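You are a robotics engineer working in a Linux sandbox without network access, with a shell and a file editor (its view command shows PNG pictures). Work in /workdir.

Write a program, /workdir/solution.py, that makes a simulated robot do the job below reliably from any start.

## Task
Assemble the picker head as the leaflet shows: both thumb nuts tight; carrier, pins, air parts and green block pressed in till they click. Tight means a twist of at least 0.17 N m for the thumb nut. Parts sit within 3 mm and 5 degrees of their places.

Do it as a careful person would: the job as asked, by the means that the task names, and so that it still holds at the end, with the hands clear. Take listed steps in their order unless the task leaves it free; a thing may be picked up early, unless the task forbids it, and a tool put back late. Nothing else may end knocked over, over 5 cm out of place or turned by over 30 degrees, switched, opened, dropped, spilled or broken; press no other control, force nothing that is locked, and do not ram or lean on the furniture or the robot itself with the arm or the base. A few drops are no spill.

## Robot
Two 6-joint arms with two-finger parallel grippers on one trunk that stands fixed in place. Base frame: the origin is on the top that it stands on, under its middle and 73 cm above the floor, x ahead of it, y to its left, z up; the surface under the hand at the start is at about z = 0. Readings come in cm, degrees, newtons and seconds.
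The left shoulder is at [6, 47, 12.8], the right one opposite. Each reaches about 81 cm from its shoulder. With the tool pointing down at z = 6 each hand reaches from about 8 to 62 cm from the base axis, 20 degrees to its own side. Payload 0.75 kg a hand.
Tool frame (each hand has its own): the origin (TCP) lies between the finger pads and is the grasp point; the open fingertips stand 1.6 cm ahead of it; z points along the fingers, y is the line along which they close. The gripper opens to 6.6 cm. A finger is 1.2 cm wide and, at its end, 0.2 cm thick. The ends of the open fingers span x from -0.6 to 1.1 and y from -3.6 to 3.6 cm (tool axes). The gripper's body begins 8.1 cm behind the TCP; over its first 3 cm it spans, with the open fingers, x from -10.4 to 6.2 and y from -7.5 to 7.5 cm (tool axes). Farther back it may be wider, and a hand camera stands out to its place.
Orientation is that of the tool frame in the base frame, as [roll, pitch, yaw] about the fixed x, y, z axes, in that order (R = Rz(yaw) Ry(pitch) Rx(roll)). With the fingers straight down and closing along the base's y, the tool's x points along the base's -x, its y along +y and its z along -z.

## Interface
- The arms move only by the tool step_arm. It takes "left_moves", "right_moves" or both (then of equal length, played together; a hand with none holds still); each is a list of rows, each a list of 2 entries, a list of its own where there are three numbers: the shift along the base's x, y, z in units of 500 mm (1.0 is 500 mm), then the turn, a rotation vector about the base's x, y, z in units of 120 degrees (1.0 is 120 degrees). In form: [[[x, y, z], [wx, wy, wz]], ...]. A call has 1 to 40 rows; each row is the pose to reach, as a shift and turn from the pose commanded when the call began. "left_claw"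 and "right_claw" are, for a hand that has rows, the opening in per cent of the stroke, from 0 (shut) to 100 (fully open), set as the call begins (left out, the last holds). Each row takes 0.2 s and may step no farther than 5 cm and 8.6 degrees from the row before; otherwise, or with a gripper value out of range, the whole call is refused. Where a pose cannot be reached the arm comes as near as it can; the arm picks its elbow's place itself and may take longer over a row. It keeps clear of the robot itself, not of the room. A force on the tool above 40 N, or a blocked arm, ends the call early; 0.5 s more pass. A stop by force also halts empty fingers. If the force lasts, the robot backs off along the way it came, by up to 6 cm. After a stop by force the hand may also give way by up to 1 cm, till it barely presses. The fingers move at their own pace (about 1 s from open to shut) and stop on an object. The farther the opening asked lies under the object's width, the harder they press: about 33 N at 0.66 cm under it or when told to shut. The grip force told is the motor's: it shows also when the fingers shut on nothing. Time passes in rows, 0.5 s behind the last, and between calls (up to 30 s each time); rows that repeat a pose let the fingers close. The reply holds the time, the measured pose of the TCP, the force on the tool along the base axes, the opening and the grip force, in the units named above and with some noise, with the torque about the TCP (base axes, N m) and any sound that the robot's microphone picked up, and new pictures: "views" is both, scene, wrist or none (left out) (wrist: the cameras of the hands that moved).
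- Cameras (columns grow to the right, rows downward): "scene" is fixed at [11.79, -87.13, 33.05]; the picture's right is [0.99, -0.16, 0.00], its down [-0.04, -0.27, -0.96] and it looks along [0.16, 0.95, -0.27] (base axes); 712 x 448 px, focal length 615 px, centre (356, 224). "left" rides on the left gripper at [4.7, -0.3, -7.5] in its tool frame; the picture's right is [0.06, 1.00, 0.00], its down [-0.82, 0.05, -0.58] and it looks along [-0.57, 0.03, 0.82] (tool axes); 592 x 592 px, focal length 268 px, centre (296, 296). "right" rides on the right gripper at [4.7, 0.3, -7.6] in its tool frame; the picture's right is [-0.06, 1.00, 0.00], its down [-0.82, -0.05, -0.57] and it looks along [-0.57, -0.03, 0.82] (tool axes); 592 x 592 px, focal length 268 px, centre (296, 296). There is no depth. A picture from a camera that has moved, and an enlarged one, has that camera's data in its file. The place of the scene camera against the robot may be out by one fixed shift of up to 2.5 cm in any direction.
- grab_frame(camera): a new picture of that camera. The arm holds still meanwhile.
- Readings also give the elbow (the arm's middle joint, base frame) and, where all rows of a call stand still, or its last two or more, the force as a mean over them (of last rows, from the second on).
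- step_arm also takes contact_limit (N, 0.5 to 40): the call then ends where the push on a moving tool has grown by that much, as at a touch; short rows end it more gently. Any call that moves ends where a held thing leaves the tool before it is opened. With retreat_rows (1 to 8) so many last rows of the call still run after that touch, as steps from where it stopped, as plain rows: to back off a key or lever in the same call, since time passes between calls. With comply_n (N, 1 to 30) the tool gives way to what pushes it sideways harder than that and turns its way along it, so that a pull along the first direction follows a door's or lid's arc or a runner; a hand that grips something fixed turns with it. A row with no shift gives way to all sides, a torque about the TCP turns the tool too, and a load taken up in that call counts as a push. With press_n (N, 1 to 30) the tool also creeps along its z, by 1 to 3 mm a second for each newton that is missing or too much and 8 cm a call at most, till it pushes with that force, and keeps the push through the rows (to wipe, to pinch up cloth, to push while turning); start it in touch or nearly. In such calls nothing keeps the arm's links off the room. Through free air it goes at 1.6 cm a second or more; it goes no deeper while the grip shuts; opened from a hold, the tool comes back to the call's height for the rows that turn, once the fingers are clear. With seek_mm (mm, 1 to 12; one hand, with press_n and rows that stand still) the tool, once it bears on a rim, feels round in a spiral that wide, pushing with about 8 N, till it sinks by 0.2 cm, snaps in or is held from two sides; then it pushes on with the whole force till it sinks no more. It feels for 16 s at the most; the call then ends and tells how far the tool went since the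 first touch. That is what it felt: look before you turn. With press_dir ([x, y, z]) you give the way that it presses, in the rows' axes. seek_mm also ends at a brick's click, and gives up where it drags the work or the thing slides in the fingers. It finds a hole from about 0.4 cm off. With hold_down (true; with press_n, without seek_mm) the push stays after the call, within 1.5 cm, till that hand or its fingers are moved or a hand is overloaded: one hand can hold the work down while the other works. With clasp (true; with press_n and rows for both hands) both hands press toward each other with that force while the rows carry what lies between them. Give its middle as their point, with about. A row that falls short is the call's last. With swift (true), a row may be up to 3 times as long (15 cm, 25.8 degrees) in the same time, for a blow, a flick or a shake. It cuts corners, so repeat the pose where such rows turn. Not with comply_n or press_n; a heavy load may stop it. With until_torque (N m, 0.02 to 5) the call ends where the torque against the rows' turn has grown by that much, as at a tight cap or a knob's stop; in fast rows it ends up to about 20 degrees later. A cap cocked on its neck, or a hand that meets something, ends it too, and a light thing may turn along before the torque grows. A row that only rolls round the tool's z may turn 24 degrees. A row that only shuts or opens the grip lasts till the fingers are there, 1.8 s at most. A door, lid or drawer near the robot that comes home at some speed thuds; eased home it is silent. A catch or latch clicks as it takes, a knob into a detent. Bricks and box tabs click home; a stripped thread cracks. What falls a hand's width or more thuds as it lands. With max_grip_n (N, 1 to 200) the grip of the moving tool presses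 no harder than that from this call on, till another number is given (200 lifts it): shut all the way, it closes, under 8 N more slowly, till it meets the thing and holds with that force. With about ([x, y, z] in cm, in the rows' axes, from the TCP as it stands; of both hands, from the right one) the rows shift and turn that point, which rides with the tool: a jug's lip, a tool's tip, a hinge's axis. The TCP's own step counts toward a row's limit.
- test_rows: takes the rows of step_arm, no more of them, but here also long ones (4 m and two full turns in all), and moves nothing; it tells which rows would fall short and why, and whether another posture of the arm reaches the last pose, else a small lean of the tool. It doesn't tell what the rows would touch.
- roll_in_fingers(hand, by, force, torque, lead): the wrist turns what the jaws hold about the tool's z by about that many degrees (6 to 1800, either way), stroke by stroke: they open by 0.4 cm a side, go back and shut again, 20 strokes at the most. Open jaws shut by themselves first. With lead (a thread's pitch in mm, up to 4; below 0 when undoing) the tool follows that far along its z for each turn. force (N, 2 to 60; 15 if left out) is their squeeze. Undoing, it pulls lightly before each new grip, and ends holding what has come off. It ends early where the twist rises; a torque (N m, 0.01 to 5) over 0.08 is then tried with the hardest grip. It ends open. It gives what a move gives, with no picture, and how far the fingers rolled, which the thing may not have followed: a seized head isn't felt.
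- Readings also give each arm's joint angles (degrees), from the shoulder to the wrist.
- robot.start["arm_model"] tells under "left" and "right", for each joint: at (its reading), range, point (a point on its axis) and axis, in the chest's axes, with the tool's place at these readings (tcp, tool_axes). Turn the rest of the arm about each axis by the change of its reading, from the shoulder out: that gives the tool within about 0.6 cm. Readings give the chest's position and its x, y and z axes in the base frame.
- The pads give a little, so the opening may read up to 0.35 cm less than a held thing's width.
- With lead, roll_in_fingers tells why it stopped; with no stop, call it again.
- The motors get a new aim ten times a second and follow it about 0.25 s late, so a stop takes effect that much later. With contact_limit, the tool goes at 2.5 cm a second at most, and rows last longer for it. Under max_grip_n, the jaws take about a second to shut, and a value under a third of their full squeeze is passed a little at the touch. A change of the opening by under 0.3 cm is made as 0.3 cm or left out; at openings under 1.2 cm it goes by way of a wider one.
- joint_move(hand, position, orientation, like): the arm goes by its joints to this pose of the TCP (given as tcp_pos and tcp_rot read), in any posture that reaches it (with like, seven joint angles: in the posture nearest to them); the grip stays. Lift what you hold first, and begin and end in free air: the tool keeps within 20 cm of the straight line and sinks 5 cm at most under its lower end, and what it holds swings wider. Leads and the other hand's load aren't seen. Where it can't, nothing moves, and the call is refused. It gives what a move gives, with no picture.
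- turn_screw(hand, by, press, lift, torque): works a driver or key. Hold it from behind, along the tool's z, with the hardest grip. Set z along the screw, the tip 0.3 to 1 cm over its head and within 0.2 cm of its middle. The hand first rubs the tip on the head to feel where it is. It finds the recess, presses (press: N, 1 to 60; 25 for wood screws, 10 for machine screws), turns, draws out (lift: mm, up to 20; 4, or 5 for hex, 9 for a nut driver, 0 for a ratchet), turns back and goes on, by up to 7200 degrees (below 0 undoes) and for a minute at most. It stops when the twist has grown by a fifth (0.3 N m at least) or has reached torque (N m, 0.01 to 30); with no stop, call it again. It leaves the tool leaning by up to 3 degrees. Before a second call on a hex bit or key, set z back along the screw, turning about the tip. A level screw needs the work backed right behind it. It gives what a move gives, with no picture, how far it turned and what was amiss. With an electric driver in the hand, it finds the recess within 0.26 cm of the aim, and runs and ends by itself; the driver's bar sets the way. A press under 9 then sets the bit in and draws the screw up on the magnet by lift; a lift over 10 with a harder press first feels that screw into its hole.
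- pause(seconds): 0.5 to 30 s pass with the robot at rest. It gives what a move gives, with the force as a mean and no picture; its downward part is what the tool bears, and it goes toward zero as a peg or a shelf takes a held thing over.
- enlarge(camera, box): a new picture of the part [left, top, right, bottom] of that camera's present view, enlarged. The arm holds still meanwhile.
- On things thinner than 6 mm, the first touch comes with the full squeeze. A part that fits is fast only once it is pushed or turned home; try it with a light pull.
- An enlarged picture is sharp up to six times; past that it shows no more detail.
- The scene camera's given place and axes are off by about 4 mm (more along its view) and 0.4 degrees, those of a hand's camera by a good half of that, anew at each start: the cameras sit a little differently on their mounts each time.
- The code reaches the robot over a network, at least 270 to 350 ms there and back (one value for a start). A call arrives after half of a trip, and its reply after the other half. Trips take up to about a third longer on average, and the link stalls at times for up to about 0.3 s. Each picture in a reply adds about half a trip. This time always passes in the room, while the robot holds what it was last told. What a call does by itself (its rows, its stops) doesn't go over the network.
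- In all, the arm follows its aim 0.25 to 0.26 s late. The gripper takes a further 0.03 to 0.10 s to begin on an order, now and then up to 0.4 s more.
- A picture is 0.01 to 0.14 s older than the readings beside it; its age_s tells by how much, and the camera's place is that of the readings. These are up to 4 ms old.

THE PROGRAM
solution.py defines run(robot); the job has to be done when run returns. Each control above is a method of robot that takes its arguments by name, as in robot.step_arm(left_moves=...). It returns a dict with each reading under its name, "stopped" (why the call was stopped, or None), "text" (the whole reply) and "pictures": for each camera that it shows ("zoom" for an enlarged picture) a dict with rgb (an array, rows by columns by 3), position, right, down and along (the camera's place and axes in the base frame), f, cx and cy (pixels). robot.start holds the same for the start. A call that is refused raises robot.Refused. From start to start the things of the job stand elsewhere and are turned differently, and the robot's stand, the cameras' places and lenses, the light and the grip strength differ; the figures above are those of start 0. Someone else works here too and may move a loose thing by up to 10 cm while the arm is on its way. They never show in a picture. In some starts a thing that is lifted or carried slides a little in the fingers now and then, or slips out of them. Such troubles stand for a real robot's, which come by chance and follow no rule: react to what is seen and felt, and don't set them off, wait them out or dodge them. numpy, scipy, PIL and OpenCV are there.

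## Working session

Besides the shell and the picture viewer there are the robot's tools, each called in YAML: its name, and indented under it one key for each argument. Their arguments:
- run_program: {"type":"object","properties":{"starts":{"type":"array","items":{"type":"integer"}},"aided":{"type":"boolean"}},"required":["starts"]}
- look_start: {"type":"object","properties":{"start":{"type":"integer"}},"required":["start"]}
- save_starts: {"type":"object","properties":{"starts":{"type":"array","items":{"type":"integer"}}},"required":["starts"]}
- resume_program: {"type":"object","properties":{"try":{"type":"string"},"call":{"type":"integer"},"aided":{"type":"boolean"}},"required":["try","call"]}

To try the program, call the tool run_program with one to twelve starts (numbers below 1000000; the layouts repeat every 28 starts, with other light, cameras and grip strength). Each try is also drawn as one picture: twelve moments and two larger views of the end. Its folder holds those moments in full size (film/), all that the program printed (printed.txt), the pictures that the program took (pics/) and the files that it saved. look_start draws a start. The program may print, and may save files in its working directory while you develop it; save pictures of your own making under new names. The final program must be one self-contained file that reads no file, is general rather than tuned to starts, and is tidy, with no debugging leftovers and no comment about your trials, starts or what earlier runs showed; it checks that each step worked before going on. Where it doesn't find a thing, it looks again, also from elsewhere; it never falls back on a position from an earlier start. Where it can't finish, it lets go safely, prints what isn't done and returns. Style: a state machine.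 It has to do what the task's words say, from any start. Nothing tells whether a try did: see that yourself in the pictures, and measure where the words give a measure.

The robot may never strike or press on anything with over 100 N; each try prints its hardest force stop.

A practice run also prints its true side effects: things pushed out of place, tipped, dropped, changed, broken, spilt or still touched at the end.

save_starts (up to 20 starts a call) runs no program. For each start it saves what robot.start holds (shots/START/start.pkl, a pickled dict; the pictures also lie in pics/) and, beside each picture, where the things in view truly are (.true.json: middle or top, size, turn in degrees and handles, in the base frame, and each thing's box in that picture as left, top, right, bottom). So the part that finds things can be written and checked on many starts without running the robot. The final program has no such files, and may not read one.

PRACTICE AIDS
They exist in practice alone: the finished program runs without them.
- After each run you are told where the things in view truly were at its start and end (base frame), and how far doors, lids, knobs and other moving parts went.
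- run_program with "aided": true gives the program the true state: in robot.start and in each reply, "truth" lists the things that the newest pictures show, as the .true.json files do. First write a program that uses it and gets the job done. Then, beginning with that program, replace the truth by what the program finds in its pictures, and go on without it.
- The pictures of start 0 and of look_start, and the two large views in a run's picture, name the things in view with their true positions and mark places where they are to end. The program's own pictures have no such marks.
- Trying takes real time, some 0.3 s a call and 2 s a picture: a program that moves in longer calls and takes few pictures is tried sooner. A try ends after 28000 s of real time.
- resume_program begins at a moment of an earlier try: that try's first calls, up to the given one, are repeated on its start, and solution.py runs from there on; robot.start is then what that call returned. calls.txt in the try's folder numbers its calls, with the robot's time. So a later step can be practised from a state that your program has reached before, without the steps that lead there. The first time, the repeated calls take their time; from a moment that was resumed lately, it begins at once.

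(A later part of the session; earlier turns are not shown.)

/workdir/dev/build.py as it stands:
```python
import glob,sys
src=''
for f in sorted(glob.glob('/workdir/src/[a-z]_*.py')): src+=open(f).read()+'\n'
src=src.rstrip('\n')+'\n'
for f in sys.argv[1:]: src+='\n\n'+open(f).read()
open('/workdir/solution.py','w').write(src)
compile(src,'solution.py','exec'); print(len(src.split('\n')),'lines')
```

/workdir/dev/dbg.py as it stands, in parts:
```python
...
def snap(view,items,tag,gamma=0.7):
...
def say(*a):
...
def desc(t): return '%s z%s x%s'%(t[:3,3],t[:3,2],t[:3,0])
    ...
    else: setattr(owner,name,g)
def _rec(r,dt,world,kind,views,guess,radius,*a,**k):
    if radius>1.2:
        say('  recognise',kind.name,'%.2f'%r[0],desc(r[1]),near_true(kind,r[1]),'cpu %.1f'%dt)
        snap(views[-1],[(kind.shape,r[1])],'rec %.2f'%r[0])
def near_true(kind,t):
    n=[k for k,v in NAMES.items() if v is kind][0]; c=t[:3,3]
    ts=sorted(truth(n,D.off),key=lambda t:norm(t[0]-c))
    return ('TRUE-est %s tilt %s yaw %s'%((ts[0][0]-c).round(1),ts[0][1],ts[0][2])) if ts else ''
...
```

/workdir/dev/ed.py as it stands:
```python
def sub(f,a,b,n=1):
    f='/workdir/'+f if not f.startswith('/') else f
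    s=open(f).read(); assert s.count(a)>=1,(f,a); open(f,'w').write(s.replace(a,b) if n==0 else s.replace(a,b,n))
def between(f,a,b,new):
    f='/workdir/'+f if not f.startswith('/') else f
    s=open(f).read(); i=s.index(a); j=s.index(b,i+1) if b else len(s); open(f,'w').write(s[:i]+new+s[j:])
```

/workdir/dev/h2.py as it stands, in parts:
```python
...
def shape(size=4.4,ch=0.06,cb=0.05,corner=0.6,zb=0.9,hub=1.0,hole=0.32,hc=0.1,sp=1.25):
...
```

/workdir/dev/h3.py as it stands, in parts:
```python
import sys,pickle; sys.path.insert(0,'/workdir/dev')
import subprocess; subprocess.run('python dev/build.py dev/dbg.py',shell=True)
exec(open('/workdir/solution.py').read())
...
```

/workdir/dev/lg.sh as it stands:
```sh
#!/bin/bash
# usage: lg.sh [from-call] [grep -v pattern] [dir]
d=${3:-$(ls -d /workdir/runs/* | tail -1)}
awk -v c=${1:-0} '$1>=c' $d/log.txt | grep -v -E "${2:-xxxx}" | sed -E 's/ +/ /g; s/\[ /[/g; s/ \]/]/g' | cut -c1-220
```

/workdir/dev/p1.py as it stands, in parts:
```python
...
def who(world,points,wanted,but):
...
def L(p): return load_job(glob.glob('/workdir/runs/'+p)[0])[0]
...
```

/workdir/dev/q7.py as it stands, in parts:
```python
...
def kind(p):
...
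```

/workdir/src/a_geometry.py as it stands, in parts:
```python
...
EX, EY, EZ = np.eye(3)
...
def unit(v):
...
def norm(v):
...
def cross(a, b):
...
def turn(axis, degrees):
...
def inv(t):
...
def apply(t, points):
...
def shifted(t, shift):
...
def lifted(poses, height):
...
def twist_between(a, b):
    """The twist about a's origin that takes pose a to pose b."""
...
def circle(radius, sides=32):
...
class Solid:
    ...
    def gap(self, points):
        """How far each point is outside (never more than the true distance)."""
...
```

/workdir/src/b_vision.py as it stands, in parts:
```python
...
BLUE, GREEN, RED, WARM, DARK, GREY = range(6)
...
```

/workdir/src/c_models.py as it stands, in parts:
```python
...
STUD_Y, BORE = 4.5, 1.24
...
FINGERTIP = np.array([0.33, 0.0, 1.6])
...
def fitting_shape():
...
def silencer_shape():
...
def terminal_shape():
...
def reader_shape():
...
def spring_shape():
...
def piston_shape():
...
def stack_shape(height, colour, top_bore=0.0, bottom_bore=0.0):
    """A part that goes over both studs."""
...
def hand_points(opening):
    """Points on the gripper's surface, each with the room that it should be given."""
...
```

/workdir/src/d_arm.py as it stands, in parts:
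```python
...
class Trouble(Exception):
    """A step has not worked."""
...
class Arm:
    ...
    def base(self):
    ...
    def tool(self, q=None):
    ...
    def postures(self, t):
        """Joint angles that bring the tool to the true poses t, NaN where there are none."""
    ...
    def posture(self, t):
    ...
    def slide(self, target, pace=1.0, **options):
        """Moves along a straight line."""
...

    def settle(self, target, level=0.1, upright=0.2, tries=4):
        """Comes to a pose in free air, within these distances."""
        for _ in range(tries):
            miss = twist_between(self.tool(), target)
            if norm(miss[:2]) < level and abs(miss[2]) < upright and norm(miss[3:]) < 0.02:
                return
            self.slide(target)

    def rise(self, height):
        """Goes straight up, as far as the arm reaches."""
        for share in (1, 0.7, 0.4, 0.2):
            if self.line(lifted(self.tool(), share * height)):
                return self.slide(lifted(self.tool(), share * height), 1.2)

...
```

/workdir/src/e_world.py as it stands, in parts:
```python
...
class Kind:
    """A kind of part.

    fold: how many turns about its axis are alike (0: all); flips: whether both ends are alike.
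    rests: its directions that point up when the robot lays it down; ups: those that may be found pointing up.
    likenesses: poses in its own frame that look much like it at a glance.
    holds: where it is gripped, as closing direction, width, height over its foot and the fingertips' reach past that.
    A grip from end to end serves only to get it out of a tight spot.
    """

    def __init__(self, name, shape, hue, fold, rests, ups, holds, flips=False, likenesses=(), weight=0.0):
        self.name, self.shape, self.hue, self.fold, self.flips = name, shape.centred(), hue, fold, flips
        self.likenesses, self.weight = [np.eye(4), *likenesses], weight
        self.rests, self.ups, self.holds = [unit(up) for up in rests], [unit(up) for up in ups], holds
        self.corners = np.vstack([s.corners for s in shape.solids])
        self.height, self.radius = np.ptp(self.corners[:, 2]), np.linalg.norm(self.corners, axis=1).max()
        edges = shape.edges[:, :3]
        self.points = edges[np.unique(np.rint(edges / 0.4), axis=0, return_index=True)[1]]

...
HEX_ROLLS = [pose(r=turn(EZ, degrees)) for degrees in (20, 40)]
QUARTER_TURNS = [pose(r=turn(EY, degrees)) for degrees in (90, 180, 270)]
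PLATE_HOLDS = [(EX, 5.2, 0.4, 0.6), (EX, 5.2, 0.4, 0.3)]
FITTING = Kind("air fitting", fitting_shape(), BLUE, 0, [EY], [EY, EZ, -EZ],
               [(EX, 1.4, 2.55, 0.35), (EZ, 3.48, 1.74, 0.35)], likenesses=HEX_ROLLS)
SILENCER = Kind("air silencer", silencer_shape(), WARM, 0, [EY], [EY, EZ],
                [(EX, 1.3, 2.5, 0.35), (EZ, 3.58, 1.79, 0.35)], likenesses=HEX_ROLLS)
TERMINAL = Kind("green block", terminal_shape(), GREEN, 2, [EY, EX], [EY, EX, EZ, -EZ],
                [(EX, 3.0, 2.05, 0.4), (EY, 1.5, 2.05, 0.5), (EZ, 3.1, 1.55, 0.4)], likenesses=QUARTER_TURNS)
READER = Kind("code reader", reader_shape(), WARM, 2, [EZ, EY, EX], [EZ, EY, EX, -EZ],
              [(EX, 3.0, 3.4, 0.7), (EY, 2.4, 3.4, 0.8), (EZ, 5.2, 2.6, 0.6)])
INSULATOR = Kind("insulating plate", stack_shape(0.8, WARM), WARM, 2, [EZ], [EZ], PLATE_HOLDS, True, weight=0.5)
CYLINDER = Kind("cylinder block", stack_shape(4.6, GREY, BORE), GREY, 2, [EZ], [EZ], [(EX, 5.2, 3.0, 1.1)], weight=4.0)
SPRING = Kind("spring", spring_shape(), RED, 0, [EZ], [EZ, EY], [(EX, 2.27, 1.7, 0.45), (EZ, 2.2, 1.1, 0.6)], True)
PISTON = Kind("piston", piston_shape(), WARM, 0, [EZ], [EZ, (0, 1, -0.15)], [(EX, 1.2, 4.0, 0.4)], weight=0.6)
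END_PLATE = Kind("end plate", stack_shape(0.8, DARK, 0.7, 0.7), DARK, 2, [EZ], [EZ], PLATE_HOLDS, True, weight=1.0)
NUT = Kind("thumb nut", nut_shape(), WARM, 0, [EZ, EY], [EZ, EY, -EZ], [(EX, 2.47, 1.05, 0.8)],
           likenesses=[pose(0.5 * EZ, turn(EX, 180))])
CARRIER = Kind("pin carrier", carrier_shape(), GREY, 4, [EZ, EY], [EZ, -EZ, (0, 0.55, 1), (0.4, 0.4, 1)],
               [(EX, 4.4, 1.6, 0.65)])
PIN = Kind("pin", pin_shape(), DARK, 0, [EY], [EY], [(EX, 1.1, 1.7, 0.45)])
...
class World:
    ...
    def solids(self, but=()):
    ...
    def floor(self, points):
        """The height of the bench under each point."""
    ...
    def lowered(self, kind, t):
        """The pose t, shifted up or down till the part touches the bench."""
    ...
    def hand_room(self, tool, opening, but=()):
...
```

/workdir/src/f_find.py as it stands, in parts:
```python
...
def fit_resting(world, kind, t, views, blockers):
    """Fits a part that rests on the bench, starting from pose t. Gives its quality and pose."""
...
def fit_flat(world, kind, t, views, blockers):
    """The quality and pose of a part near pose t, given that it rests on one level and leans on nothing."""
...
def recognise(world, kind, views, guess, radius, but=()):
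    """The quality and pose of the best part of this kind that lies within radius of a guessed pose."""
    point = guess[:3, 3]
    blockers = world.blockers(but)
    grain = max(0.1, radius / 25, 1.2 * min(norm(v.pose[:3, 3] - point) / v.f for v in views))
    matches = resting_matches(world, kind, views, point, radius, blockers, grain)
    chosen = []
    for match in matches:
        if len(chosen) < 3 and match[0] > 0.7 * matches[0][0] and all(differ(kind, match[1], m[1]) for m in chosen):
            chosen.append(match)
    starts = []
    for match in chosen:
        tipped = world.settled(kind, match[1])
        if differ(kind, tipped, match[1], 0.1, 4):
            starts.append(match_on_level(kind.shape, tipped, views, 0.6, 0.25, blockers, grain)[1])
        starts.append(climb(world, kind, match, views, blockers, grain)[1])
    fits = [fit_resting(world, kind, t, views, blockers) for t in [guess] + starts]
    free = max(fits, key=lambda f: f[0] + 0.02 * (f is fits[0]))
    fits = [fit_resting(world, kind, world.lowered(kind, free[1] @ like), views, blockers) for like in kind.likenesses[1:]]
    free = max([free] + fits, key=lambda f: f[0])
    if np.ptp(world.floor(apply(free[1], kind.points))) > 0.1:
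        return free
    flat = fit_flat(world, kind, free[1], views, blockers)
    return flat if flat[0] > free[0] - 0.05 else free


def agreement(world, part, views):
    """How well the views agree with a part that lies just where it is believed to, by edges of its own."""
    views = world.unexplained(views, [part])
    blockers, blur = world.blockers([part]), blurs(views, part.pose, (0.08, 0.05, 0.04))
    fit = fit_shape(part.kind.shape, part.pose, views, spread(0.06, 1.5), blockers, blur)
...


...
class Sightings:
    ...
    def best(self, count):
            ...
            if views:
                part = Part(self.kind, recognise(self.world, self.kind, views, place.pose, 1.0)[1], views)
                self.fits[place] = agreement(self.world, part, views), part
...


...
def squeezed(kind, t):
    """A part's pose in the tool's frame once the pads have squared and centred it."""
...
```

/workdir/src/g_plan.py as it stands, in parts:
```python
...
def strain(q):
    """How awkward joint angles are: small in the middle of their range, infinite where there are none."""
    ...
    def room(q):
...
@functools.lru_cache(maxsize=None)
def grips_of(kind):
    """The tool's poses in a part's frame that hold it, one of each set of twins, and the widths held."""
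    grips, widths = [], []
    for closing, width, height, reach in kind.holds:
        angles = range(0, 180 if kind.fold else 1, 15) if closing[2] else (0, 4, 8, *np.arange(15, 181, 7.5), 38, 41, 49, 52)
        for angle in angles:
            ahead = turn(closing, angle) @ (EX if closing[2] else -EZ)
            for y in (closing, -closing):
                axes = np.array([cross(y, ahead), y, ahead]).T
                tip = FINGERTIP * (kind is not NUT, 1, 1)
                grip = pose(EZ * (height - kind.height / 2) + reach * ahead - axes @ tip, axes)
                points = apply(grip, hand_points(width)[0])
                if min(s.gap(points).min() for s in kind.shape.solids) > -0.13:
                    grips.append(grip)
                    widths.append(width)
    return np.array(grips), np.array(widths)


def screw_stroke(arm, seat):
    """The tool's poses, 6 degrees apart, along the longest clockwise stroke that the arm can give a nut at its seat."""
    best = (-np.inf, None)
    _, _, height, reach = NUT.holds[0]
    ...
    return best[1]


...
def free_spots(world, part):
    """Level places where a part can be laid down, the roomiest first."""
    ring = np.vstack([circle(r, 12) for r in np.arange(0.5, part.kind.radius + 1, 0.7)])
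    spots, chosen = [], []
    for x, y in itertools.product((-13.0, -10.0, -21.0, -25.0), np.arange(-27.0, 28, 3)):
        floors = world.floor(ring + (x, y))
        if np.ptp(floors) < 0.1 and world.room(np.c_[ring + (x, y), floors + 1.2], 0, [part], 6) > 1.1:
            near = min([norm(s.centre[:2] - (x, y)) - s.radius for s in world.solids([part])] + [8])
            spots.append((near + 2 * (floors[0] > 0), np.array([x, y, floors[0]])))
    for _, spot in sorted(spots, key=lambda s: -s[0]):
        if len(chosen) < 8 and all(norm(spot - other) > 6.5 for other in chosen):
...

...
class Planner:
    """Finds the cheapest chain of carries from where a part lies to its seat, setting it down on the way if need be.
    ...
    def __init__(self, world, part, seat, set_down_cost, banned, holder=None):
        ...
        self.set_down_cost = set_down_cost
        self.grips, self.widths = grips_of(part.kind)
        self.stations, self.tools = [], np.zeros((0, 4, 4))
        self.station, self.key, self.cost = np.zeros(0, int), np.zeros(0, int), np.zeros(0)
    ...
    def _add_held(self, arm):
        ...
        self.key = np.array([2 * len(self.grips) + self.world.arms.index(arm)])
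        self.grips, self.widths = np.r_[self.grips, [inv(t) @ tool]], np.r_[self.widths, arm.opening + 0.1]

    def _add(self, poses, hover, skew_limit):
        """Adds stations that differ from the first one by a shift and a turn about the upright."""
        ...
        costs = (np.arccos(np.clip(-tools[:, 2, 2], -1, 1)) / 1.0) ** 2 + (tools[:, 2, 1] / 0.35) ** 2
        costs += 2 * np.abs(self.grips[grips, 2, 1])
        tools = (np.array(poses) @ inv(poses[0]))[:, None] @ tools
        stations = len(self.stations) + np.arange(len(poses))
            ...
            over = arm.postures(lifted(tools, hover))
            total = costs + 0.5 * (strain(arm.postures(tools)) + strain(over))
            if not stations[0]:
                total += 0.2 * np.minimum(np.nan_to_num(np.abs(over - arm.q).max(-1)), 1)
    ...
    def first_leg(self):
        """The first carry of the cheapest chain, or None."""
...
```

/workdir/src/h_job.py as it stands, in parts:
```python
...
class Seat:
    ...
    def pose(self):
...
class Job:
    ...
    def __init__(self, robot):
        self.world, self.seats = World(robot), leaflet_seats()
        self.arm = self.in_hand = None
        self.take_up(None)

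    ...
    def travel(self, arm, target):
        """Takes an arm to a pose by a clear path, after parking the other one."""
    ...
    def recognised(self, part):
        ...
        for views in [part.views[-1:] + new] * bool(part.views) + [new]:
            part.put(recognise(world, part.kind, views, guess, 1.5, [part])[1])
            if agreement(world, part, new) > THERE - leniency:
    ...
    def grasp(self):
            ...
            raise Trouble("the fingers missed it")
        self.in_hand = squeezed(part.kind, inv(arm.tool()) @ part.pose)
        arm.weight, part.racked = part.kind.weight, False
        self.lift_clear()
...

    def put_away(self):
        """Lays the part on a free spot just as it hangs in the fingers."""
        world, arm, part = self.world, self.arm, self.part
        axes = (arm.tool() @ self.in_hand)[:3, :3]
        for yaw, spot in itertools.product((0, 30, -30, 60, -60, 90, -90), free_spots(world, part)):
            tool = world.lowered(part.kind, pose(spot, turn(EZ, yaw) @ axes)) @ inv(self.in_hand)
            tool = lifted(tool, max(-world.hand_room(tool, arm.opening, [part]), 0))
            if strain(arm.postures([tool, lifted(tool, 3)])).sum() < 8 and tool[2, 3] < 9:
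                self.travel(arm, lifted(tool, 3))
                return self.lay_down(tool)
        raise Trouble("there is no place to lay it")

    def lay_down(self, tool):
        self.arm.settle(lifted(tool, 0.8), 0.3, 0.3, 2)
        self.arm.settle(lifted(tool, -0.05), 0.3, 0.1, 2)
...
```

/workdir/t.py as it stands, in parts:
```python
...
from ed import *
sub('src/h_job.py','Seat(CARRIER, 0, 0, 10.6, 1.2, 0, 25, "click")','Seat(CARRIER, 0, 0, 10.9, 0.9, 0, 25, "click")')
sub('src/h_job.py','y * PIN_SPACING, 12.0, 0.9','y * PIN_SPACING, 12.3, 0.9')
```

```bash
cd /workdir; cat > /tmp/e.py <<'EOF'
exec(open('/workdir/dev/ed.py').read())
f='src/f_find.py'
sub(f,'''"""The quality and pose of the best part of this kind that lies within radius of a guessed pose."""''','''"""The pose of the best part of this kind that lies within radius of a guessed pose. One that lies flat is preferred."""''')
between(f,'''    fits = [fit_resting(world, kind, world.lowered(kind, free[1] @ like)''','def agreement','''    fits = [free] + [fit_resting(world, kind, world.lowered(kind, free[1] @ like), views, blockers)
                     for like in kind.likenesses[1:]]
    flats = [fit_flat(world, kind, t, views, blockers) for score, t in fits
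             if score > free[0] - 0.15 and np.ptp(world.floor(apply(t, kind.points))) < 0.1]
    return max(fits + [(score + 0.05, t) for score, t in flats], key=lambda f: f[0])[1]


''')
sub(f,"recognise(self.world, self.kind, views, place.pose, 1.0)[1]","recognise(self.world, self.kind, views, place.pose, 1.0)")
sub('src/h_job.py',"recognise(world, part.kind, views, guess, 1.5, [part])[1]","recognise(world, part.kind, views, guess, 1.5, [part])")
between('dev/dbg.py','def _rec(','def near_true','''def _rec(r,dt,world,kind,views,guess,radius,*a,**k):
    if radius>1.2:
        say('  recognise',kind.name,desc(r),near_true(kind,r),'cpu %.1f'%dt)
        snap(views[-1],[(kind.shape,r)],'rec')
''')
f='src/e_world.py'
sub(f,'''    A grip from end to end serves only to get it out of a tight spot.
''','''    makeshifts: other holds, which serve only to get it out of a tight spot.
''')
sub(f,'''holds, flips=False, likenesses=(), weight=0.0):''','''holds, makeshifts=(), flips=False, likenesses=(), weight=0.0):''')
sub(f,'''        self.likenesses, self.weight = [np.eye(4), *likenesses], weight
        self.rests, self.ups, self.holds = [unit(up) for up in rests], [unit(up) for up in ups], holds
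''','''        self.likenesses, self.weight = [np.eye(4), *likenesses], weight
        self.rests, self.ups = [unit(up) for up in rests], [unit(up) for up in ups]
        self.holds, self.makeshifts = holds, makeshifts
''')
between(f,'PLATE_HOLDS =','NUT = Kind','''PLATE_HOLDS = [(EX, 5.2, 0.4, 0.6), (EX, 5.2, 0.4, 0.3)]
AIR_PART_FOOT = [(EX, 1.47, 1.2, 0.35), (EX, 0.79, 0.35, 0.35)]
FITTING = Kind("air fitting", fitting_shape(), BLUE, 0, [EY], [EY, EZ, -EZ], [(EX, 1.4, 2.55, 0.35)],
               [(EZ, 3.48, 1.74, 0.35), (EX, 1.45, 3.3, 0.35), *AIR_PART_FOOT], likenesses=HEX_ROLLS)
SILENCER = Kind("air silencer", silencer_shape(), WARM, 0, [EY], [EY, EZ], [(EX, 1.3, 2.5, 0.35)],
                [(EZ, 3.58, 1.79, 0.35), (EX, 1.3, 3.2, 0.35), *AIR_PART_FOOT], likenesses=HEX_ROLLS)
TERMINAL = Kind("green block", terminal_shape(), GREEN, 2, [EY, EX], [EY, EX, EZ, -EZ],
                [(EX, 3.0, 2.05, 0.4), (EY, 1.5, 2.05, 0.5)], [(EZ, 3.1, 1.55, 0.4), (EX, 2.6, 0.4, 0.3)],
                likenesses=QUARTER_TURNS)
READER = Kind("code reader", reader_shape(), WARM, 2, [EZ, EY, EX], [EZ, EY, EX, -EZ],
              [(EX, 3.0, 3.4, 0.7), (EY, 2.4, 3.4, 0.8)],
              [(EZ, 5.2, 2.6, 0.6), (EX, 3.0, 1.4, 0.7), (EY, 2.4, 1.4, 0.8)])
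INSULATOR = Kind("insulating plate", stack_shape(0.8, WARM), WARM, 2, [EZ], [EZ], PLATE_HOLDS, flips=True, weight=0.5)
CYLINDER = Kind("cylinder block", stack_shape(4.6, GREY, BORE), GREY, 2, [EZ], [EZ], [(EX, 5.2, 3.0, 1.1)], weight=4.0)
SPRING = Kind("spring", spring_shape(), RED, 0, [EZ], [EZ, EY], [(EX, 2.27, 1.7, 0.45)], [(EZ, 2.2, 1.1, 0.6)], True)
PISTON = Kind("piston", piston_shape(), WARM, 0, [EZ], [EZ, (0, 1, -0.15)], [(EX, 1.2, 4.0, 0.4)], weight=0.6)
END_PLATE = Kind("end plate", stack_shape(0.8, DARK, 0.7, 0.7), DARK, 2, [EZ], [EZ], PLATE_HOLDS, flips=True, weight=1.0)
''')
f='src/g_plan.py'
between(f,'def grips_of','def screw_stroke','''def grips_of(kind):
    """The tool's poses in a part's frame that hold it, one of each set of twins; their widths; which are makeshifts."""
    found = []
    for index, (closing, width, height, reach) in enumerate([*kind.holds, *kind.makeshifts]):
        makeshift = index >= len(kind.holds)
        angles = (0, 4, 8, *np.arange(15, 181, 7.5), 38, 41, 49, 52)
        if makeshift:
            angles = range(0, 1 if closing[2] and not kind.fold else 180, 15)
        for angle in angles:
            ahead = turn(closing, angle) @ (EX if closing[2] else -EZ)
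            for y in (closing, -closing):
                axes = np.array([cross(y, ahead), y, ahead]).T
                tip = FINGERTIP * (kind is not NUT, 1, 1)
                grip = pose(EZ * (height - kind.height / 2) + reach * ahead - axes @ tip, axes)
                points = apply(grip, hand_points(width)[0])
                if min(s.gap(points).min() for s in kind.shape.solids) > -0.13:
                    found.append((grip, width, makeshift))
    return [np.array(column) for column in zip(*found)]


''')
sub(f,'''        self.grips, self.widths = grips_of(part.kind)
''','''        self.grips, self.widths, self.makeshift = grips_of(part.kind)
''')
sub(f,'''        self.grips, self.widths = np.r_[self.grips, [inv(t) @ tool]], np.r_[self.widths, arm.opening + 0.1]
''','''        self.grips, self.widths = np.r_[self.grips, [inv(t) @ tool]], np.r_[self.widths, arm.opening + 0.1]
        self.makeshift = np.r_[self.makeshift, False]
''')
sub(f,'''        costs += 2 * np.abs(self.grips[grips, 2, 1])
''','''        costs += (9 if len(self.stations) == 1 else 2) * self.makeshift[grips]
''')
sub(f,'''            total = costs + 0.5 * (strain(arm.postures(tools)) + strain(over))
''','''            total = costs + (0.5 + 0.25 * self.part.kind.weight) * (strain(arm.postures(tools)) + strain(over))
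''')
f='src/d_arm.py'
between(f,'    def settle(','    def rise(','''    def settle(self, target, level=0.1, upright=0.2, tries=4):
        """Comes to a pose in free air, within these distances. Where the joints stick, it aims a little past it."""
        past, before = np.zeros(3), np.inf
        for _ in range(tries):
            miss = twist_between(self.tool(), target)
            if norm(miss[:2]) < level and abs(miss[2]) < upright and norm(miss[3:]) < 0.02:
                return
            stuck = norm(miss[:3] - before) < 0.5 * norm(miss[:3])
            past, before = np.clip(past + 0.6 * miss[:3], -0.25, 0.25) * stuck, miss[:3]
            self.slide(shifted(target, past))

''')
EOF
python /tmp/e.py; python dev/build.py dev/dbg.py
cat > dev/q11.py <<'EOF'
exec(open('/workdir/dev/p1.py').read())
import time
def plan(j,holder=None):
    t=time.time(); p=j.part
    leg=Planner(j.world,p,j.seat,2.0,[],holder).first_leg()
    pts,w=hand_points(round(leg.opening*5)/5)
    print(p.kind.name,desc(p.pose),'->',leg and (leg.arm.hand,'%.1f'%leg.cost,leg.final,desc(leg.pick),'%.1f %.2f'%(leg.opening,leg.width)),'%.1fs'%(time.time()-t),who(j.world,apply(leg.pick,pts),w,[j.part]))
    return leg
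for k in (FITTING,SILENCER,TERMINAL,READER,SPRING): print(k.name,len(grips_of(k)[0]),[(w,int((grips_of(k)[1]==w).sum())) for w in np.unique(grips_of(k)[1])])
for f in ('045_start13/st/0072_grasp*','045_start13/st/0131_grasp*','044_start7/st/0181_recover*','044_start10/st/0277_recover*'): plan(L(f))
import re
for d in sorted(glob.glob('/workdir/runs/045_*')):
    for l in open(d+'/log.txt'):
        if 'GRASP' in l and ('cylinder' in l or 'end pl' in l or 'insul' in l) and d[-2:] in ('13','16','17','11'):
            print(d[-7:],end=' '); plan(L(d[14:]+'/st/%04d_grasp*'%int(l.split()[0])))
EOF
timeout 500 python -u dev/q11.py | sed -E 's/ +/ /g; s/np.float64//g'
```

```text
2792 lines
air fitting 122 [((0.79), 12), ((1.4), 60), ((1.45), 24), ((1.47), 24), ((3.48), 2)]
air silencer 122 [((0.79), 12), ((1.3), 84), ((1.47), 24), ((3.58), 2)]
green block 159 [((1.5), 60), ((2.6), 15), ((3.0), 60), ((3.1), 24)]
code reader 192 [((2.4), 84), ((3.0), 84), ((5.2), 24)]
spring 62 [((2.2), 2), ((2.27), 60)]
air silencer [ 7.17 -28.92 1.52] z[-0.94 0.34 -0.03] x[-0.19 -0.46 0.87] -> ('right', '8.9', False, '[ 8.01 -29.21 2.79] z[ 0.03 -0.01 -1. ] x[-0.94 0.34 -0.03]', '3.0 1.47') 2.4s 0.15 pin
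air silencer [ 7.82 -28.41 1.53] z[-1. 0.05 -0.05] x[-0.05 -1. 0. ] -> ('right', '8.9', False, '[ 9.52 -28.5 2.86] z[ 0.05 -0. -1. ] x[-1. 0.05 -0.05]', '2.3 0.79') 2.0s 0.37 bench3
green block [ -5.8 -16.5 1.61] z[ 0.22 -0.98 -0.01] x[0.98 0.22 0.02] -> ('right', '8.7', False, '[ -6.15 -16.58 2.8 ] z[ 0.02 0.01 -1. ] x[0.98 0.22 0.02]', '4.6 3.10') 1.0s 0.31 bench3
code reader [ 2.32 -35.38 1.56] z[-0.19 -0.98 0.04] x[-0.01 0.04 1. ] -> ('right', '9.3', False, '[ 2.6 -33.84 2.3 ] z[ 0.01 -0.04 -1. ] x[-0.19 -0.98 0.04]', '3.9 2.40') 0.6s 0.70 cloth
start11 insulating plate [ 5.27 21.47 1.96] z[0.01 0.01 1. ] x[ 1. 0. -0.01] -> ('left', '0.2', True, '[ 5.28 21.02 2.9 ] z[-0.01 0.13 -0.99] x[0. 0.99 0.13]', '6.6 5.20') 0.1s 0.40 bench3
start11 cylinder block [-13.87 21.94 3.08] z[-0. -0.01 1. ] x[0.51 0.86 0.01] -> ('left', '0.5', True, '[-13.49 21.7 4.18] z[-0.22 0.14 -0.97] x[-0.83 0.49 0.26]', '6.6 5.20') 0.0s 1.71 bench3
start11 end plate [-3.1 21.52 1.99] z[ 0. -0. 1.] x[ 1. 0. -0.] -> ('left', '0.4', True, '[-3.1 21.05 2.94] z[-0. 0.14 -0.99] x[0. 0.99 0.14]', '6.6 5.20') 0.0s 0.46 bench3
start13 insulating plate [ 5.31 21.53 1.94] z[ 0. -0. 1.] x[ 1. 0. -0.] -> ('left', '2.3', True, '[ 5.31 22.47 2.9 ] z[-0. -0.5 -0.87] x[ 0. -0.87 0.5 ]', '6.6 5.20') 0.0s 0.56 bench3
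start13 cylinder block [-17.82 -6.55 2.87] z[-0.21 0. 0.98] x[0.98 0.08 0.21] -> ('right', '0.6', True, '[-18.09 -6.15 3.99] z[ 0.22 -0.14 -0.97] x[ 0.05 -0.99 0.16]', '6.6 5.20') 0.0s 2.23 bench3
start13 end plate [-3.1 21.54 2.01] z[-0. -0. 1.] x[1. 0. 0.] -> ('left', '2.9', True, '[-3.11 22.48 2.98] z[ 0. -0.5 -0.87] x[-0. -0.87 0.5 ]', '6.6 5.20') 0.0s 0.64 bench3
start16 insulating plate [ 5.31 21.5 1.97] z[-0.01 -0.01 1. ] x[ 1. -0. 0.01] -> ('left', '2.4', True, '[ 5.3 22.43 2.93] z[ 0.01 -0.49 -0.87] x[-0.01 -0.87 0.49]', '6.6 5.20') 0.0s 0.57 bench3
start16 cylinder block [-18.56 18.64 2.87] z[-0.12 0.01 0.99] x[0.63 0.77 0.07] -> ('left', '3.3', True, '[-18.23 18.29 3.82] z[-0.37 0.38 -0.85] x[-0.68 0.51 0.53]', '6.6 5.20') 0.0s 0.46 piston
start16 end plate [-3.13 21.53 2.02] z[-0. -0. 1.] x[1. 0. 0.] -> ('left', '2.8', False, '[-3.13 21.86 3.32] z[ 0. 0. -1.] x[ 0. -1. -0.]', '6.6 5.20') 0.9s 0.84 bench3
start17 insulating plate [ 5.29 21.51 2.01] z[-0. -0. 1.] x[1. 0. 0.] -> ('left', '2.4', True, '[ 5.29 22.45 2.97] z[ 0. -0.5 -0.87] x[ 0. -0.87 0.5 ]', '6.6 5.20') 0.0s 0.64 bench3
start17 cylinder block [-25.81 15.06 2.3 ] z[0. 0. 1.] x[-0.87 0.49 -0. ] -> ('right', '0.5', True, '[-25.72 15.24 3.57] z[ 0.13 0.22 -0.97] x[-0.47 -0.84 -0.26]', '6.6 5.20') 0.0s 3.93 mast
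start17 end plate [-3.11 21.54 1.99] z[-0.01 -0. 1. ] x[1. 0. 0.01] -> ('left', '2.9', False, '[-3.12 21.87 3.29] z[ 0.01 0. -1. ] x[ 0. -1. -0.]', '6.6 5.20') 1.5s 0.81 bench3
```

```bash
cd /workdir; cat > dev/q11.py <<'EOF'
exec(open('/workdir/dev/p1.py').read())
import time
d='/workdir/runs/045_start16'
c=[int(l.split()[0]) for l in open(d+'/log.txt') if 'GRASP cyl' in l][0]
j=L(d[14:]+'/st/%04d_grasp*'%c); p=j.part
P=Planner(j.world,p,j.seat,2.0,[]); leg=P.first_leg()
print(leg.cost,desc(leg.place),[np.degrees(leg.arm.posture(lifted(leg.place,h))).round() for h in (0,4,7.5)])
print(free_spots(j.world,p))
for q in j.world.parts: print(q.kind.name,q.pose[:3,3])
for a in j.world.arms: print(a.base()[:3,3])
EOF
timeout 500 python -u dev/q11.py | sed -E 's/ +/ /g; s/np.float64//g'
```

```text
3.2557651393982585 [0. 0.57 6.6 ] z[-0. -0.61 -0.79] x[-0. -0.79 0.61] [array([ -49., 45., 59., -28., 50., -124.]), array([ -49., 43., 55., -25., 56., -128.]), array([ -49., 42., 50., -24., 61., -132.])]
[]
pin [ 6. -17. 3.54]
pin [ 6. -20. 3.54]
pin [ 6. -23. 3.54]
pin [ 6. -26. 3.54]
code reader [2.6 8.2 4. ]
spring [-10.58 2.18 1.94]
cylinder block [-18.56 18.64 2.87]
green block [ 2.6 -8.2 3.2]
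end plate [-3.15 21.5 2.21]
insulating plate [0. 0. 3.]
thumb nut [ 0.61 -13.01 1.63]
pin carrier [-18.08 -18.7 1.21]
piston [-18.23 9.22 2.69]
thumb nut [-23.31 -0.42 0.83]
air silencer [-3.6 -7.8 3.47]
air fitting [-3.6 7.8 3.42]
[-36.37 53.3 12.8 ]
[-36.57 -41.02 12.86]
```

```bash
cd /workdir; cat > /tmp/e.py <<'EOF'
exec(open('/workdir/dev/ed.py').read())
f='src/g_plan.py'
sub(f,'''        floors = world.floor(ring + (x, y))
        if np.ptp(floors) < 0.1 and world.room(np.c_[ring + (x, y), floors + 1.2], 0, [part], 6) > 1.1:
            near = min([norm(s.centre[:2] - (x, y)) - s.radius for s in world.solids([part])] + [8])
            spots.append((near + 2 * (floors[0] > 0), np.array([x, y, floors[0]])))
''','''        floors = world.floor(ring[:len(ring) // 2] + (x, y, 0))
        spot = np.array([x, y, floors[0]])
        if np.ptp(floors) < 0.1 and world.room(ring + spot, 0, [part], 6) > 1.1:
            near = min([norm((s.centre - spot)[:2]) - s.radius for s in world.solids([part])] + [8])
            spots.append((near + 2 * (floors[0] > 0), spot))
''')
sub(f,'''    ring = np.vstack([circle(r, 12) for r in np.arange(0.5, part.kind.radius + 1, 0.7)])
''','''    ring = np.vstack([np.c_[circle(r, 12), np.full(12, 1.2)] for r in np.arange(0.5, part.kind.radius + 1, 0.7)])
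''')
f='src/h_job.py'
between(f,'    def put_away','    def lay_down','''    def put_away(self):
        """Lays the part on a free spot just as it hangs in the fingers, or else back where it was taken."""
        world, arm, part = self.world, self.arm, self.part
        axes, spots = (arm.tool() @ self.in_hand)[:3, :3], free_spots(world, part)
        ends = [pose(spot, turn(EZ, yaw) @ axes) for yaw in (0, 30, -30, 60, -60, 90, -90) for spot in spots]
        for end in ends + [self.taken_at @ self.in_hand]:
            tool = world.lowered(part.kind, end) @ inv(self.in_hand)
            tool = lifted(tool, max(-world.hand_room(tool, arm.opening, [part]), 0))
            if strain(arm.postures([tool, lifted(tool, 3)])).sum() < 8 and tool[2, 3] < 9:
                self.travel(arm, lifted(tool, 3))
                return self.lay_down(tool)
        raise Trouble("there is no place to lay it")

''')
sub(f,'''        self.arm = self.in_hand = None
''','''        self.arm = self.in_hand = self.taken_at = None
''')
sub(f,'''        self.in_hand = squeezed(part.kind, inv(arm.tool()) @ part.pose)
''','''        self.taken_at, self.in_hand = arm.tool(), squeezed(part.kind, inv(arm.tool()) @ part.pose)
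''')
EOF
python /tmp/e.py; python dev/build.py dev/dbg.py; timeout 500 python -u dev/q11.py | sed -E 's/ +/ /g; s/np.float64//g' | head -2; grep -n "def circle" -A6 src/a_geometry.py; for d in runs/045_start*; do echo $d $(grep -B4 "RELEASE thumb" $d/log.txt | grep twist | awk '{printf "%s ", $4}'); done
```

```text
2794 lines
3.2557651393982585 [0. 0.57 6.6 ] z[-0. -0.61 -0.79] x[-0. -0.79 0.61] [array([ -49., 45., 59., -28., 50., -124.]), array([ -49., 43., 55., -25., 56., -128.]), array([ -49., 42., 50., -24., 61., -132.])]
[]
117:def circle(radius, sides=32):
118-    a = np.arange(sides) * 2 * np.pi / sides
119-    return radius * np.c_[np.cos(a), np.sin(a)]
120-
121-
122-def oblong(sx, sy, corner):
123-    """Outline of a rectangle with rounded corners."""
runs/045_start11 0.23 0.18 0.15 0.07 0.30 0.34
runs/045_start12 0.16 0.17 0.35 0.42 0.07 0.21 0.33 0.37
runs/045_start13 0.12 0.13 0.30 0.34 0.18 0.24 0.31 0.33
runs/045_start14 0.20 0.27 0.28 0.33 0.23 0.27 0.29 0.33
runs/045_start15 0.25 0.27 0.32 0.37 0.27 0.29 0.29 0.39
runs/045_start16 0.13 0.27 0.29 0.32 0.27 0.32 0.27 0.30
runs/045_start17 0.28 0.27 0.34 0.32 0.25 0.32 0.37
runs/045_start3 0.10 0.22 0.31 0.38 0.27 0.24 0.33 0.33
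runs/045_start4
runs/045_start7 0.14 0.14 0.27 0.39 0.27 0.26 0.33 0.39
runs/045_start9 0.13 0.16 0.25 0.38 0.15 0.27 0.33
```

```bash
cd /workdir; w(){ sh dev/lg.sh $2 'localise|agree|STEADY|PLAN' runs/045_start$1 | awk -v c=$3 '$1<=c' | cut -c1-190; echo; }; w 11 470 498; w 12 535 560 | grep -v slide
```

```text
 470 1108s twist 0.12 q6 -59 [0.06 -4.56 10.63] F [17. 20. 7.] 2.34 TRUE-est [0. 0. -0.] tilt 0 yaw -117.0
 471 1109s twist 0.11 q6 -55 [0.06 -4.58 10.63] F [17. 19. 8.] 2.34 TRUE-est [0. 0. -0.] tilt 0 yaw -121.0
 472 1110s twist 0.12 q6 -51 [0.05 -4.57 10.62] F [16. 18. 7.] 2.34 TRUE-est [0. 0. -0.] tilt 0 yaw -125.0
 473 1112s grip 3.40 -> 3.39 0.1
 475 1116s slide r [0.07 -4.66 10.73] err [0. 0.06 0.72 0.48 -0.44 -0.01] F [-4. -4. -0.] 
 476 1118s slide r [0.07 -4.66 10.73] err [0.06 0.01 -0.13 0.05 0. -0.27] F [18. 19. 8.] 
 477 1119s grip 0.00 -> 2.38 33.3
 478 1126s twist 0.06 q6 61 [-0.18 -4.45 10.63] F [-11. -18. -0.] 2.38 TRUE-est [0. 0. -0.] tilt 0 yaw 116.0
 479 1127s grip 3.40 -> 3.39 0.1
 481 1134s grip 0.00 -> 2.38 33.1
 482 1138s ! step_arm stopped in row 10 (right hand): the torque grew by the amount asked; the commanded pose is now the measured one | stopped in row 10 (right hand): the torque grew by the
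 483 1139s grip 3.40 -> 3.43 0.1
 485 1144s slide r [0.07 -4.66 10.73] err [0.14 0.07 0.35 0.61 -0.48 -0.03] F [12. 13. 4.] 
 486 1146s slide r [0.07 -4.66 10.73] err [0.06 0.03 -0. 0.1 -0.08 0.11] F [-2. -4. -2.] 
 487 1147s grip 0.00 -> 2.38 32.9
 488 1148s twist 0.32 q6 -63 [0.11 -4.6 10.72] F [11. 12. 7.] 2.38 TRUE-est [0. 0. -0.] tilt 0 yaw 76.0
 489 1150s twist 0.23 q6 -60 [0.08 -4.57 10.7] F [18. 20. 9.] 2.38 TRUE-est [0. 0. -0.] tilt 0 yaw 76.0
 490 1151s twist 0.18 q6 -55 [0.08 -4.56 10.71] F [17. 19. 7.] 2.38 TRUE-est [0. 0. -0.] tilt 0 yaw 76.0
 491 1152s twist 0.15 q6 -51 [0.07 -4.57 10.68] F [16. 19. 9.] 2.38 TRUE-est [0. 0. -0.] tilt 0 yaw 75.0
 492 1153s twist 0.07 q6 -47 [0.05 -4.51 10.67] F [16. 18. 7.] 2.34 TRUE-est [0. 0. -0.] tilt 0 yaw 75.0
 492 1153s RELEASE thumb nut 
 494 1156s grip 3.14 -> 3.16 0.1
 495 1159s slide r [0.06 -4.5 16.19] err [0.07 0.04 -0.84 -0.5 0.49 -0.19] F [17. 20. 6.] 
 495 1159s VERIFY thumb nut 
 497 1159s seated 0.89 miss [0.02 0.05 -0.06 -0.66 -0.09 0.] TRUE-est [0. 0. -0.] tilt 0 yaw 75.0 cpu 0.9
 497 1159s CHOOSE thumb nut 07:39
 497 1159s leg thumb nut left cost 0.2 final 1 pick [-23.8 4.63 1.87] z[0.01 0. -1.] x[-0.93 -0.36 -0.01] open 4.0 place [0. 4.5 11.25] z[0. 0. -1.] x[0. 1. 0.] cpu 0.0
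 497 1159s APPROACH thumb nut 

 538 1330s grip 0.00 -> 2.34 33.0
 539 1341s twist 0.07 q6 86 [-0.01 -4.5 10.87] F [8. 11. 5.] 2.32 TRUE-est [0. 0. -0.] tilt 0 yaw 138.0
 540 1342s grip 3.40 -> 3.42 0.1
 543 1353s grip 0.00 -> 2.38 33.2
 544 1358s ! step_arm stopped in row 15 (right hand): the torque grew by the amount asked; the commanded pose is now the measured one | stopped in row 15 (right hand): the torque grew by the
 545 1359s grip 3.40 -> 3.42 0.0
 548 1367s grip 0.00 -> 2.38 32.8
 549 1368s twist 0.27 q6 -72 [0.05 -4.54 11.05] F [4. 5. 3.] 2.39 TRUE-est [0. 0. -0.] tilt 0 yaw 69.0
 550 1370s twist 0.20 q6 -68 [0.02 -4.52 11.04] F [4. 6. 4.] 2.38 TRUE-est [0. 0. -0.] tilt 0 yaw 69.0
 551 1371s twist 0.16 q6 -64 [0.01 -4.51 11.02] F [11. 14. 8.] 2.36 TRUE-est [0. 0. -0.] tilt 0 yaw 69.0
 552 1372s twist 0.17 q6 -60 [-0.02 -4.46 11.01] F [9. 13. 6.] 2.34 TRUE-est [0. 0. -0.] tilt 0 yaw 69.0
 553 1373s twist 0.35 q6 -56 [-0.02 -4.46 11.] F [11. 14. 8.] 2.32 TRUE-est [0. 0. -0.] tilt 0 yaw 69.0
 554 1375s twist 0.42 q6 -53 [0.01 -4.5 11.] F [8. 10. 5.] 2.34 TRUE-est [0. 0. -0.] tilt 0 yaw 68.0
 554 1375s RELEASE thumb nut 
 556 1377s grip 3.14 -> 3.14 0.0
 557 1380s VERIFY thumb nut 
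 559 1380s seated 0.90 miss [-0. 0.05 -0.09 -0.63 -0.34 0.] TRUE-est [0. 0. -0.] tilt 0 yaw 68.0 cpu 0.8
 559 1380s CHOOSE thumb nut 07:25
 559 1380s leg thumb nut left cost 0.2 final 1 pick [-20.29 12.24 1.87] z[-0.01 -0. -1.] x[-0.94 -0.33 0.01] open 4.0 place [0. 4.5 11.25] z[0. 0. -1.] x[0. 1. 0.] cpu 0.0
 559 1380s APPROACH thumb nut 
```

```bash
cd /workdir && wc -l src/*.py && grep -n "def tighten" -A60 src/h_job.py
```

```text
   281 src/a_geometry.py
   298 src/b_vision.py
   187 src/c_models.py
   323 src/d_arm.py
   244 src/e_world.py
   306 src/f_find.py
   341 src/g_plan.py
   638 src/h_job.py
  2618 total
524:    def tighten(self, stroke):
525-        """Turns the nut on in small steps. Tells whether its twist has come well over what is asked."""
526-        arm, twists = self.arm, [0, 0]
527-        self.regrip_nut(stroke)
528-        for step in range(1, 15):
529-            q = arm.posture(blend(stroke[0], stroke[10], step / 15))
530-            arm.play([arm.aim_for(q, np.r_[np.zeros(5), 1])] * 2)
531-            twists.append(arm.twist())
532-            if np.mean(twists[-2:]) > 0.3 or (step > 3 and twists[-1] < 0.12) or arm.opening < 2.1:
533-                break
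534-        return np.mean(sorted(twists)[-2:]) > 0.25
535-
536-    def release(self):
537-        self.let_go()
538-        self.fast |= self.arm.clicked and self.seat.fastening == "click"
539-        return self.verify
540-
541-    def verify(self):
542-        """Looks whether the part is in its seat, from a second side if the first look leaves doubt."""
543-        world, part, seat, views = self.world, self.part, self.seat, []
544-        if part.kind is SPRING:
545-            return self.verify_spring
546-        top = apply(seat.pose, EZ * part.kind.height / 2)
547-        for _ in range(2):
548-            views += world.look(self.arm, seat.pose[:3, 3], 2 * part.kind.radius + 3)[-1:]
549-            score, t = fit_seated(world, part, seat, views)
550-            placed = score > SEATED and seat.takes(t, 1 + 0.1 * self.failures)
551-            if (placed and (self.fast or not seat.fastening)) or (self.fast and seat.fastening == "click"):
552-                return self.accept(t if placed and part.kind is CARRIER else seat.pose)
553-            if len(views) > 1 or not self.go_and_see(top, 15, avoid=[unit(top - views[0].pose[:3, 3])], slant=35):
554-                break
555-        if score < SEATED:
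556-            return self.failed("it is not in its seat", self.search)
557-        part.put(t)
558-        part.views, self.fast = views, False
559-        if seat.fastening == "screw" and seat.has_entered(t):
560-            return self.failed("it is not down", self.screw)
561-        if seat.fastening == "click" and seat.has_entered(t) and part.kind is not PIN and self.tamps < 2:
562-            return self.tamp
563-        self.tamps = 0
564-        return self.failed("it sits badly", self.steady)
565-
566-    def verify_spring(self):
567-        """Looks from several sides whether the spring's red shows in the bore, and nowhere beside it."""
568-        mouth, sights, inside, outside = self.seat.mouth(), [], 0.0, 0.0
569-        while len(sights) < 2 + (inside < 0.05):
570-            if sights and not self.go_and_see(mouth, 15, avoid=sights, slant=30):
571-                break
572-            view = self.world.look(self.arm, mouth, 8)[-1]
573-            sights.append(unit(mouth - view.pose[:3, 3]))
574-            inside = max(inside, redness(view, mouth, np.arange(0.2, BORE, 0.1)))
575-            outside = max(outside, redness(view, mouth, np.arange(0.2, 1.1, 0.1) + BORE))
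576-        if inside > 0.05 and outside < 0.02:
577-            return self.accept(self.seat.pose)
578-        return self.failed("it is not down in the bore", self.pull_out if inside > 0.25 else self.search)
579-
580-    def pull_out(self):
581-        """Takes a spring that is cocked in the bore's mouth and lays it aside."""
582-        self.part.put(lifted(self.seat.pose, self.seat.drop))
583-        arm, tool = upright_pose(self.world, self.part, self.seat.mouth() + 0.3 * EZ, 4.8, 0.1)
584-        self.leg = Leg(self.part, arm, tool, 4.8, 2.5, tool, self.part.pose, False, 0.0)
```

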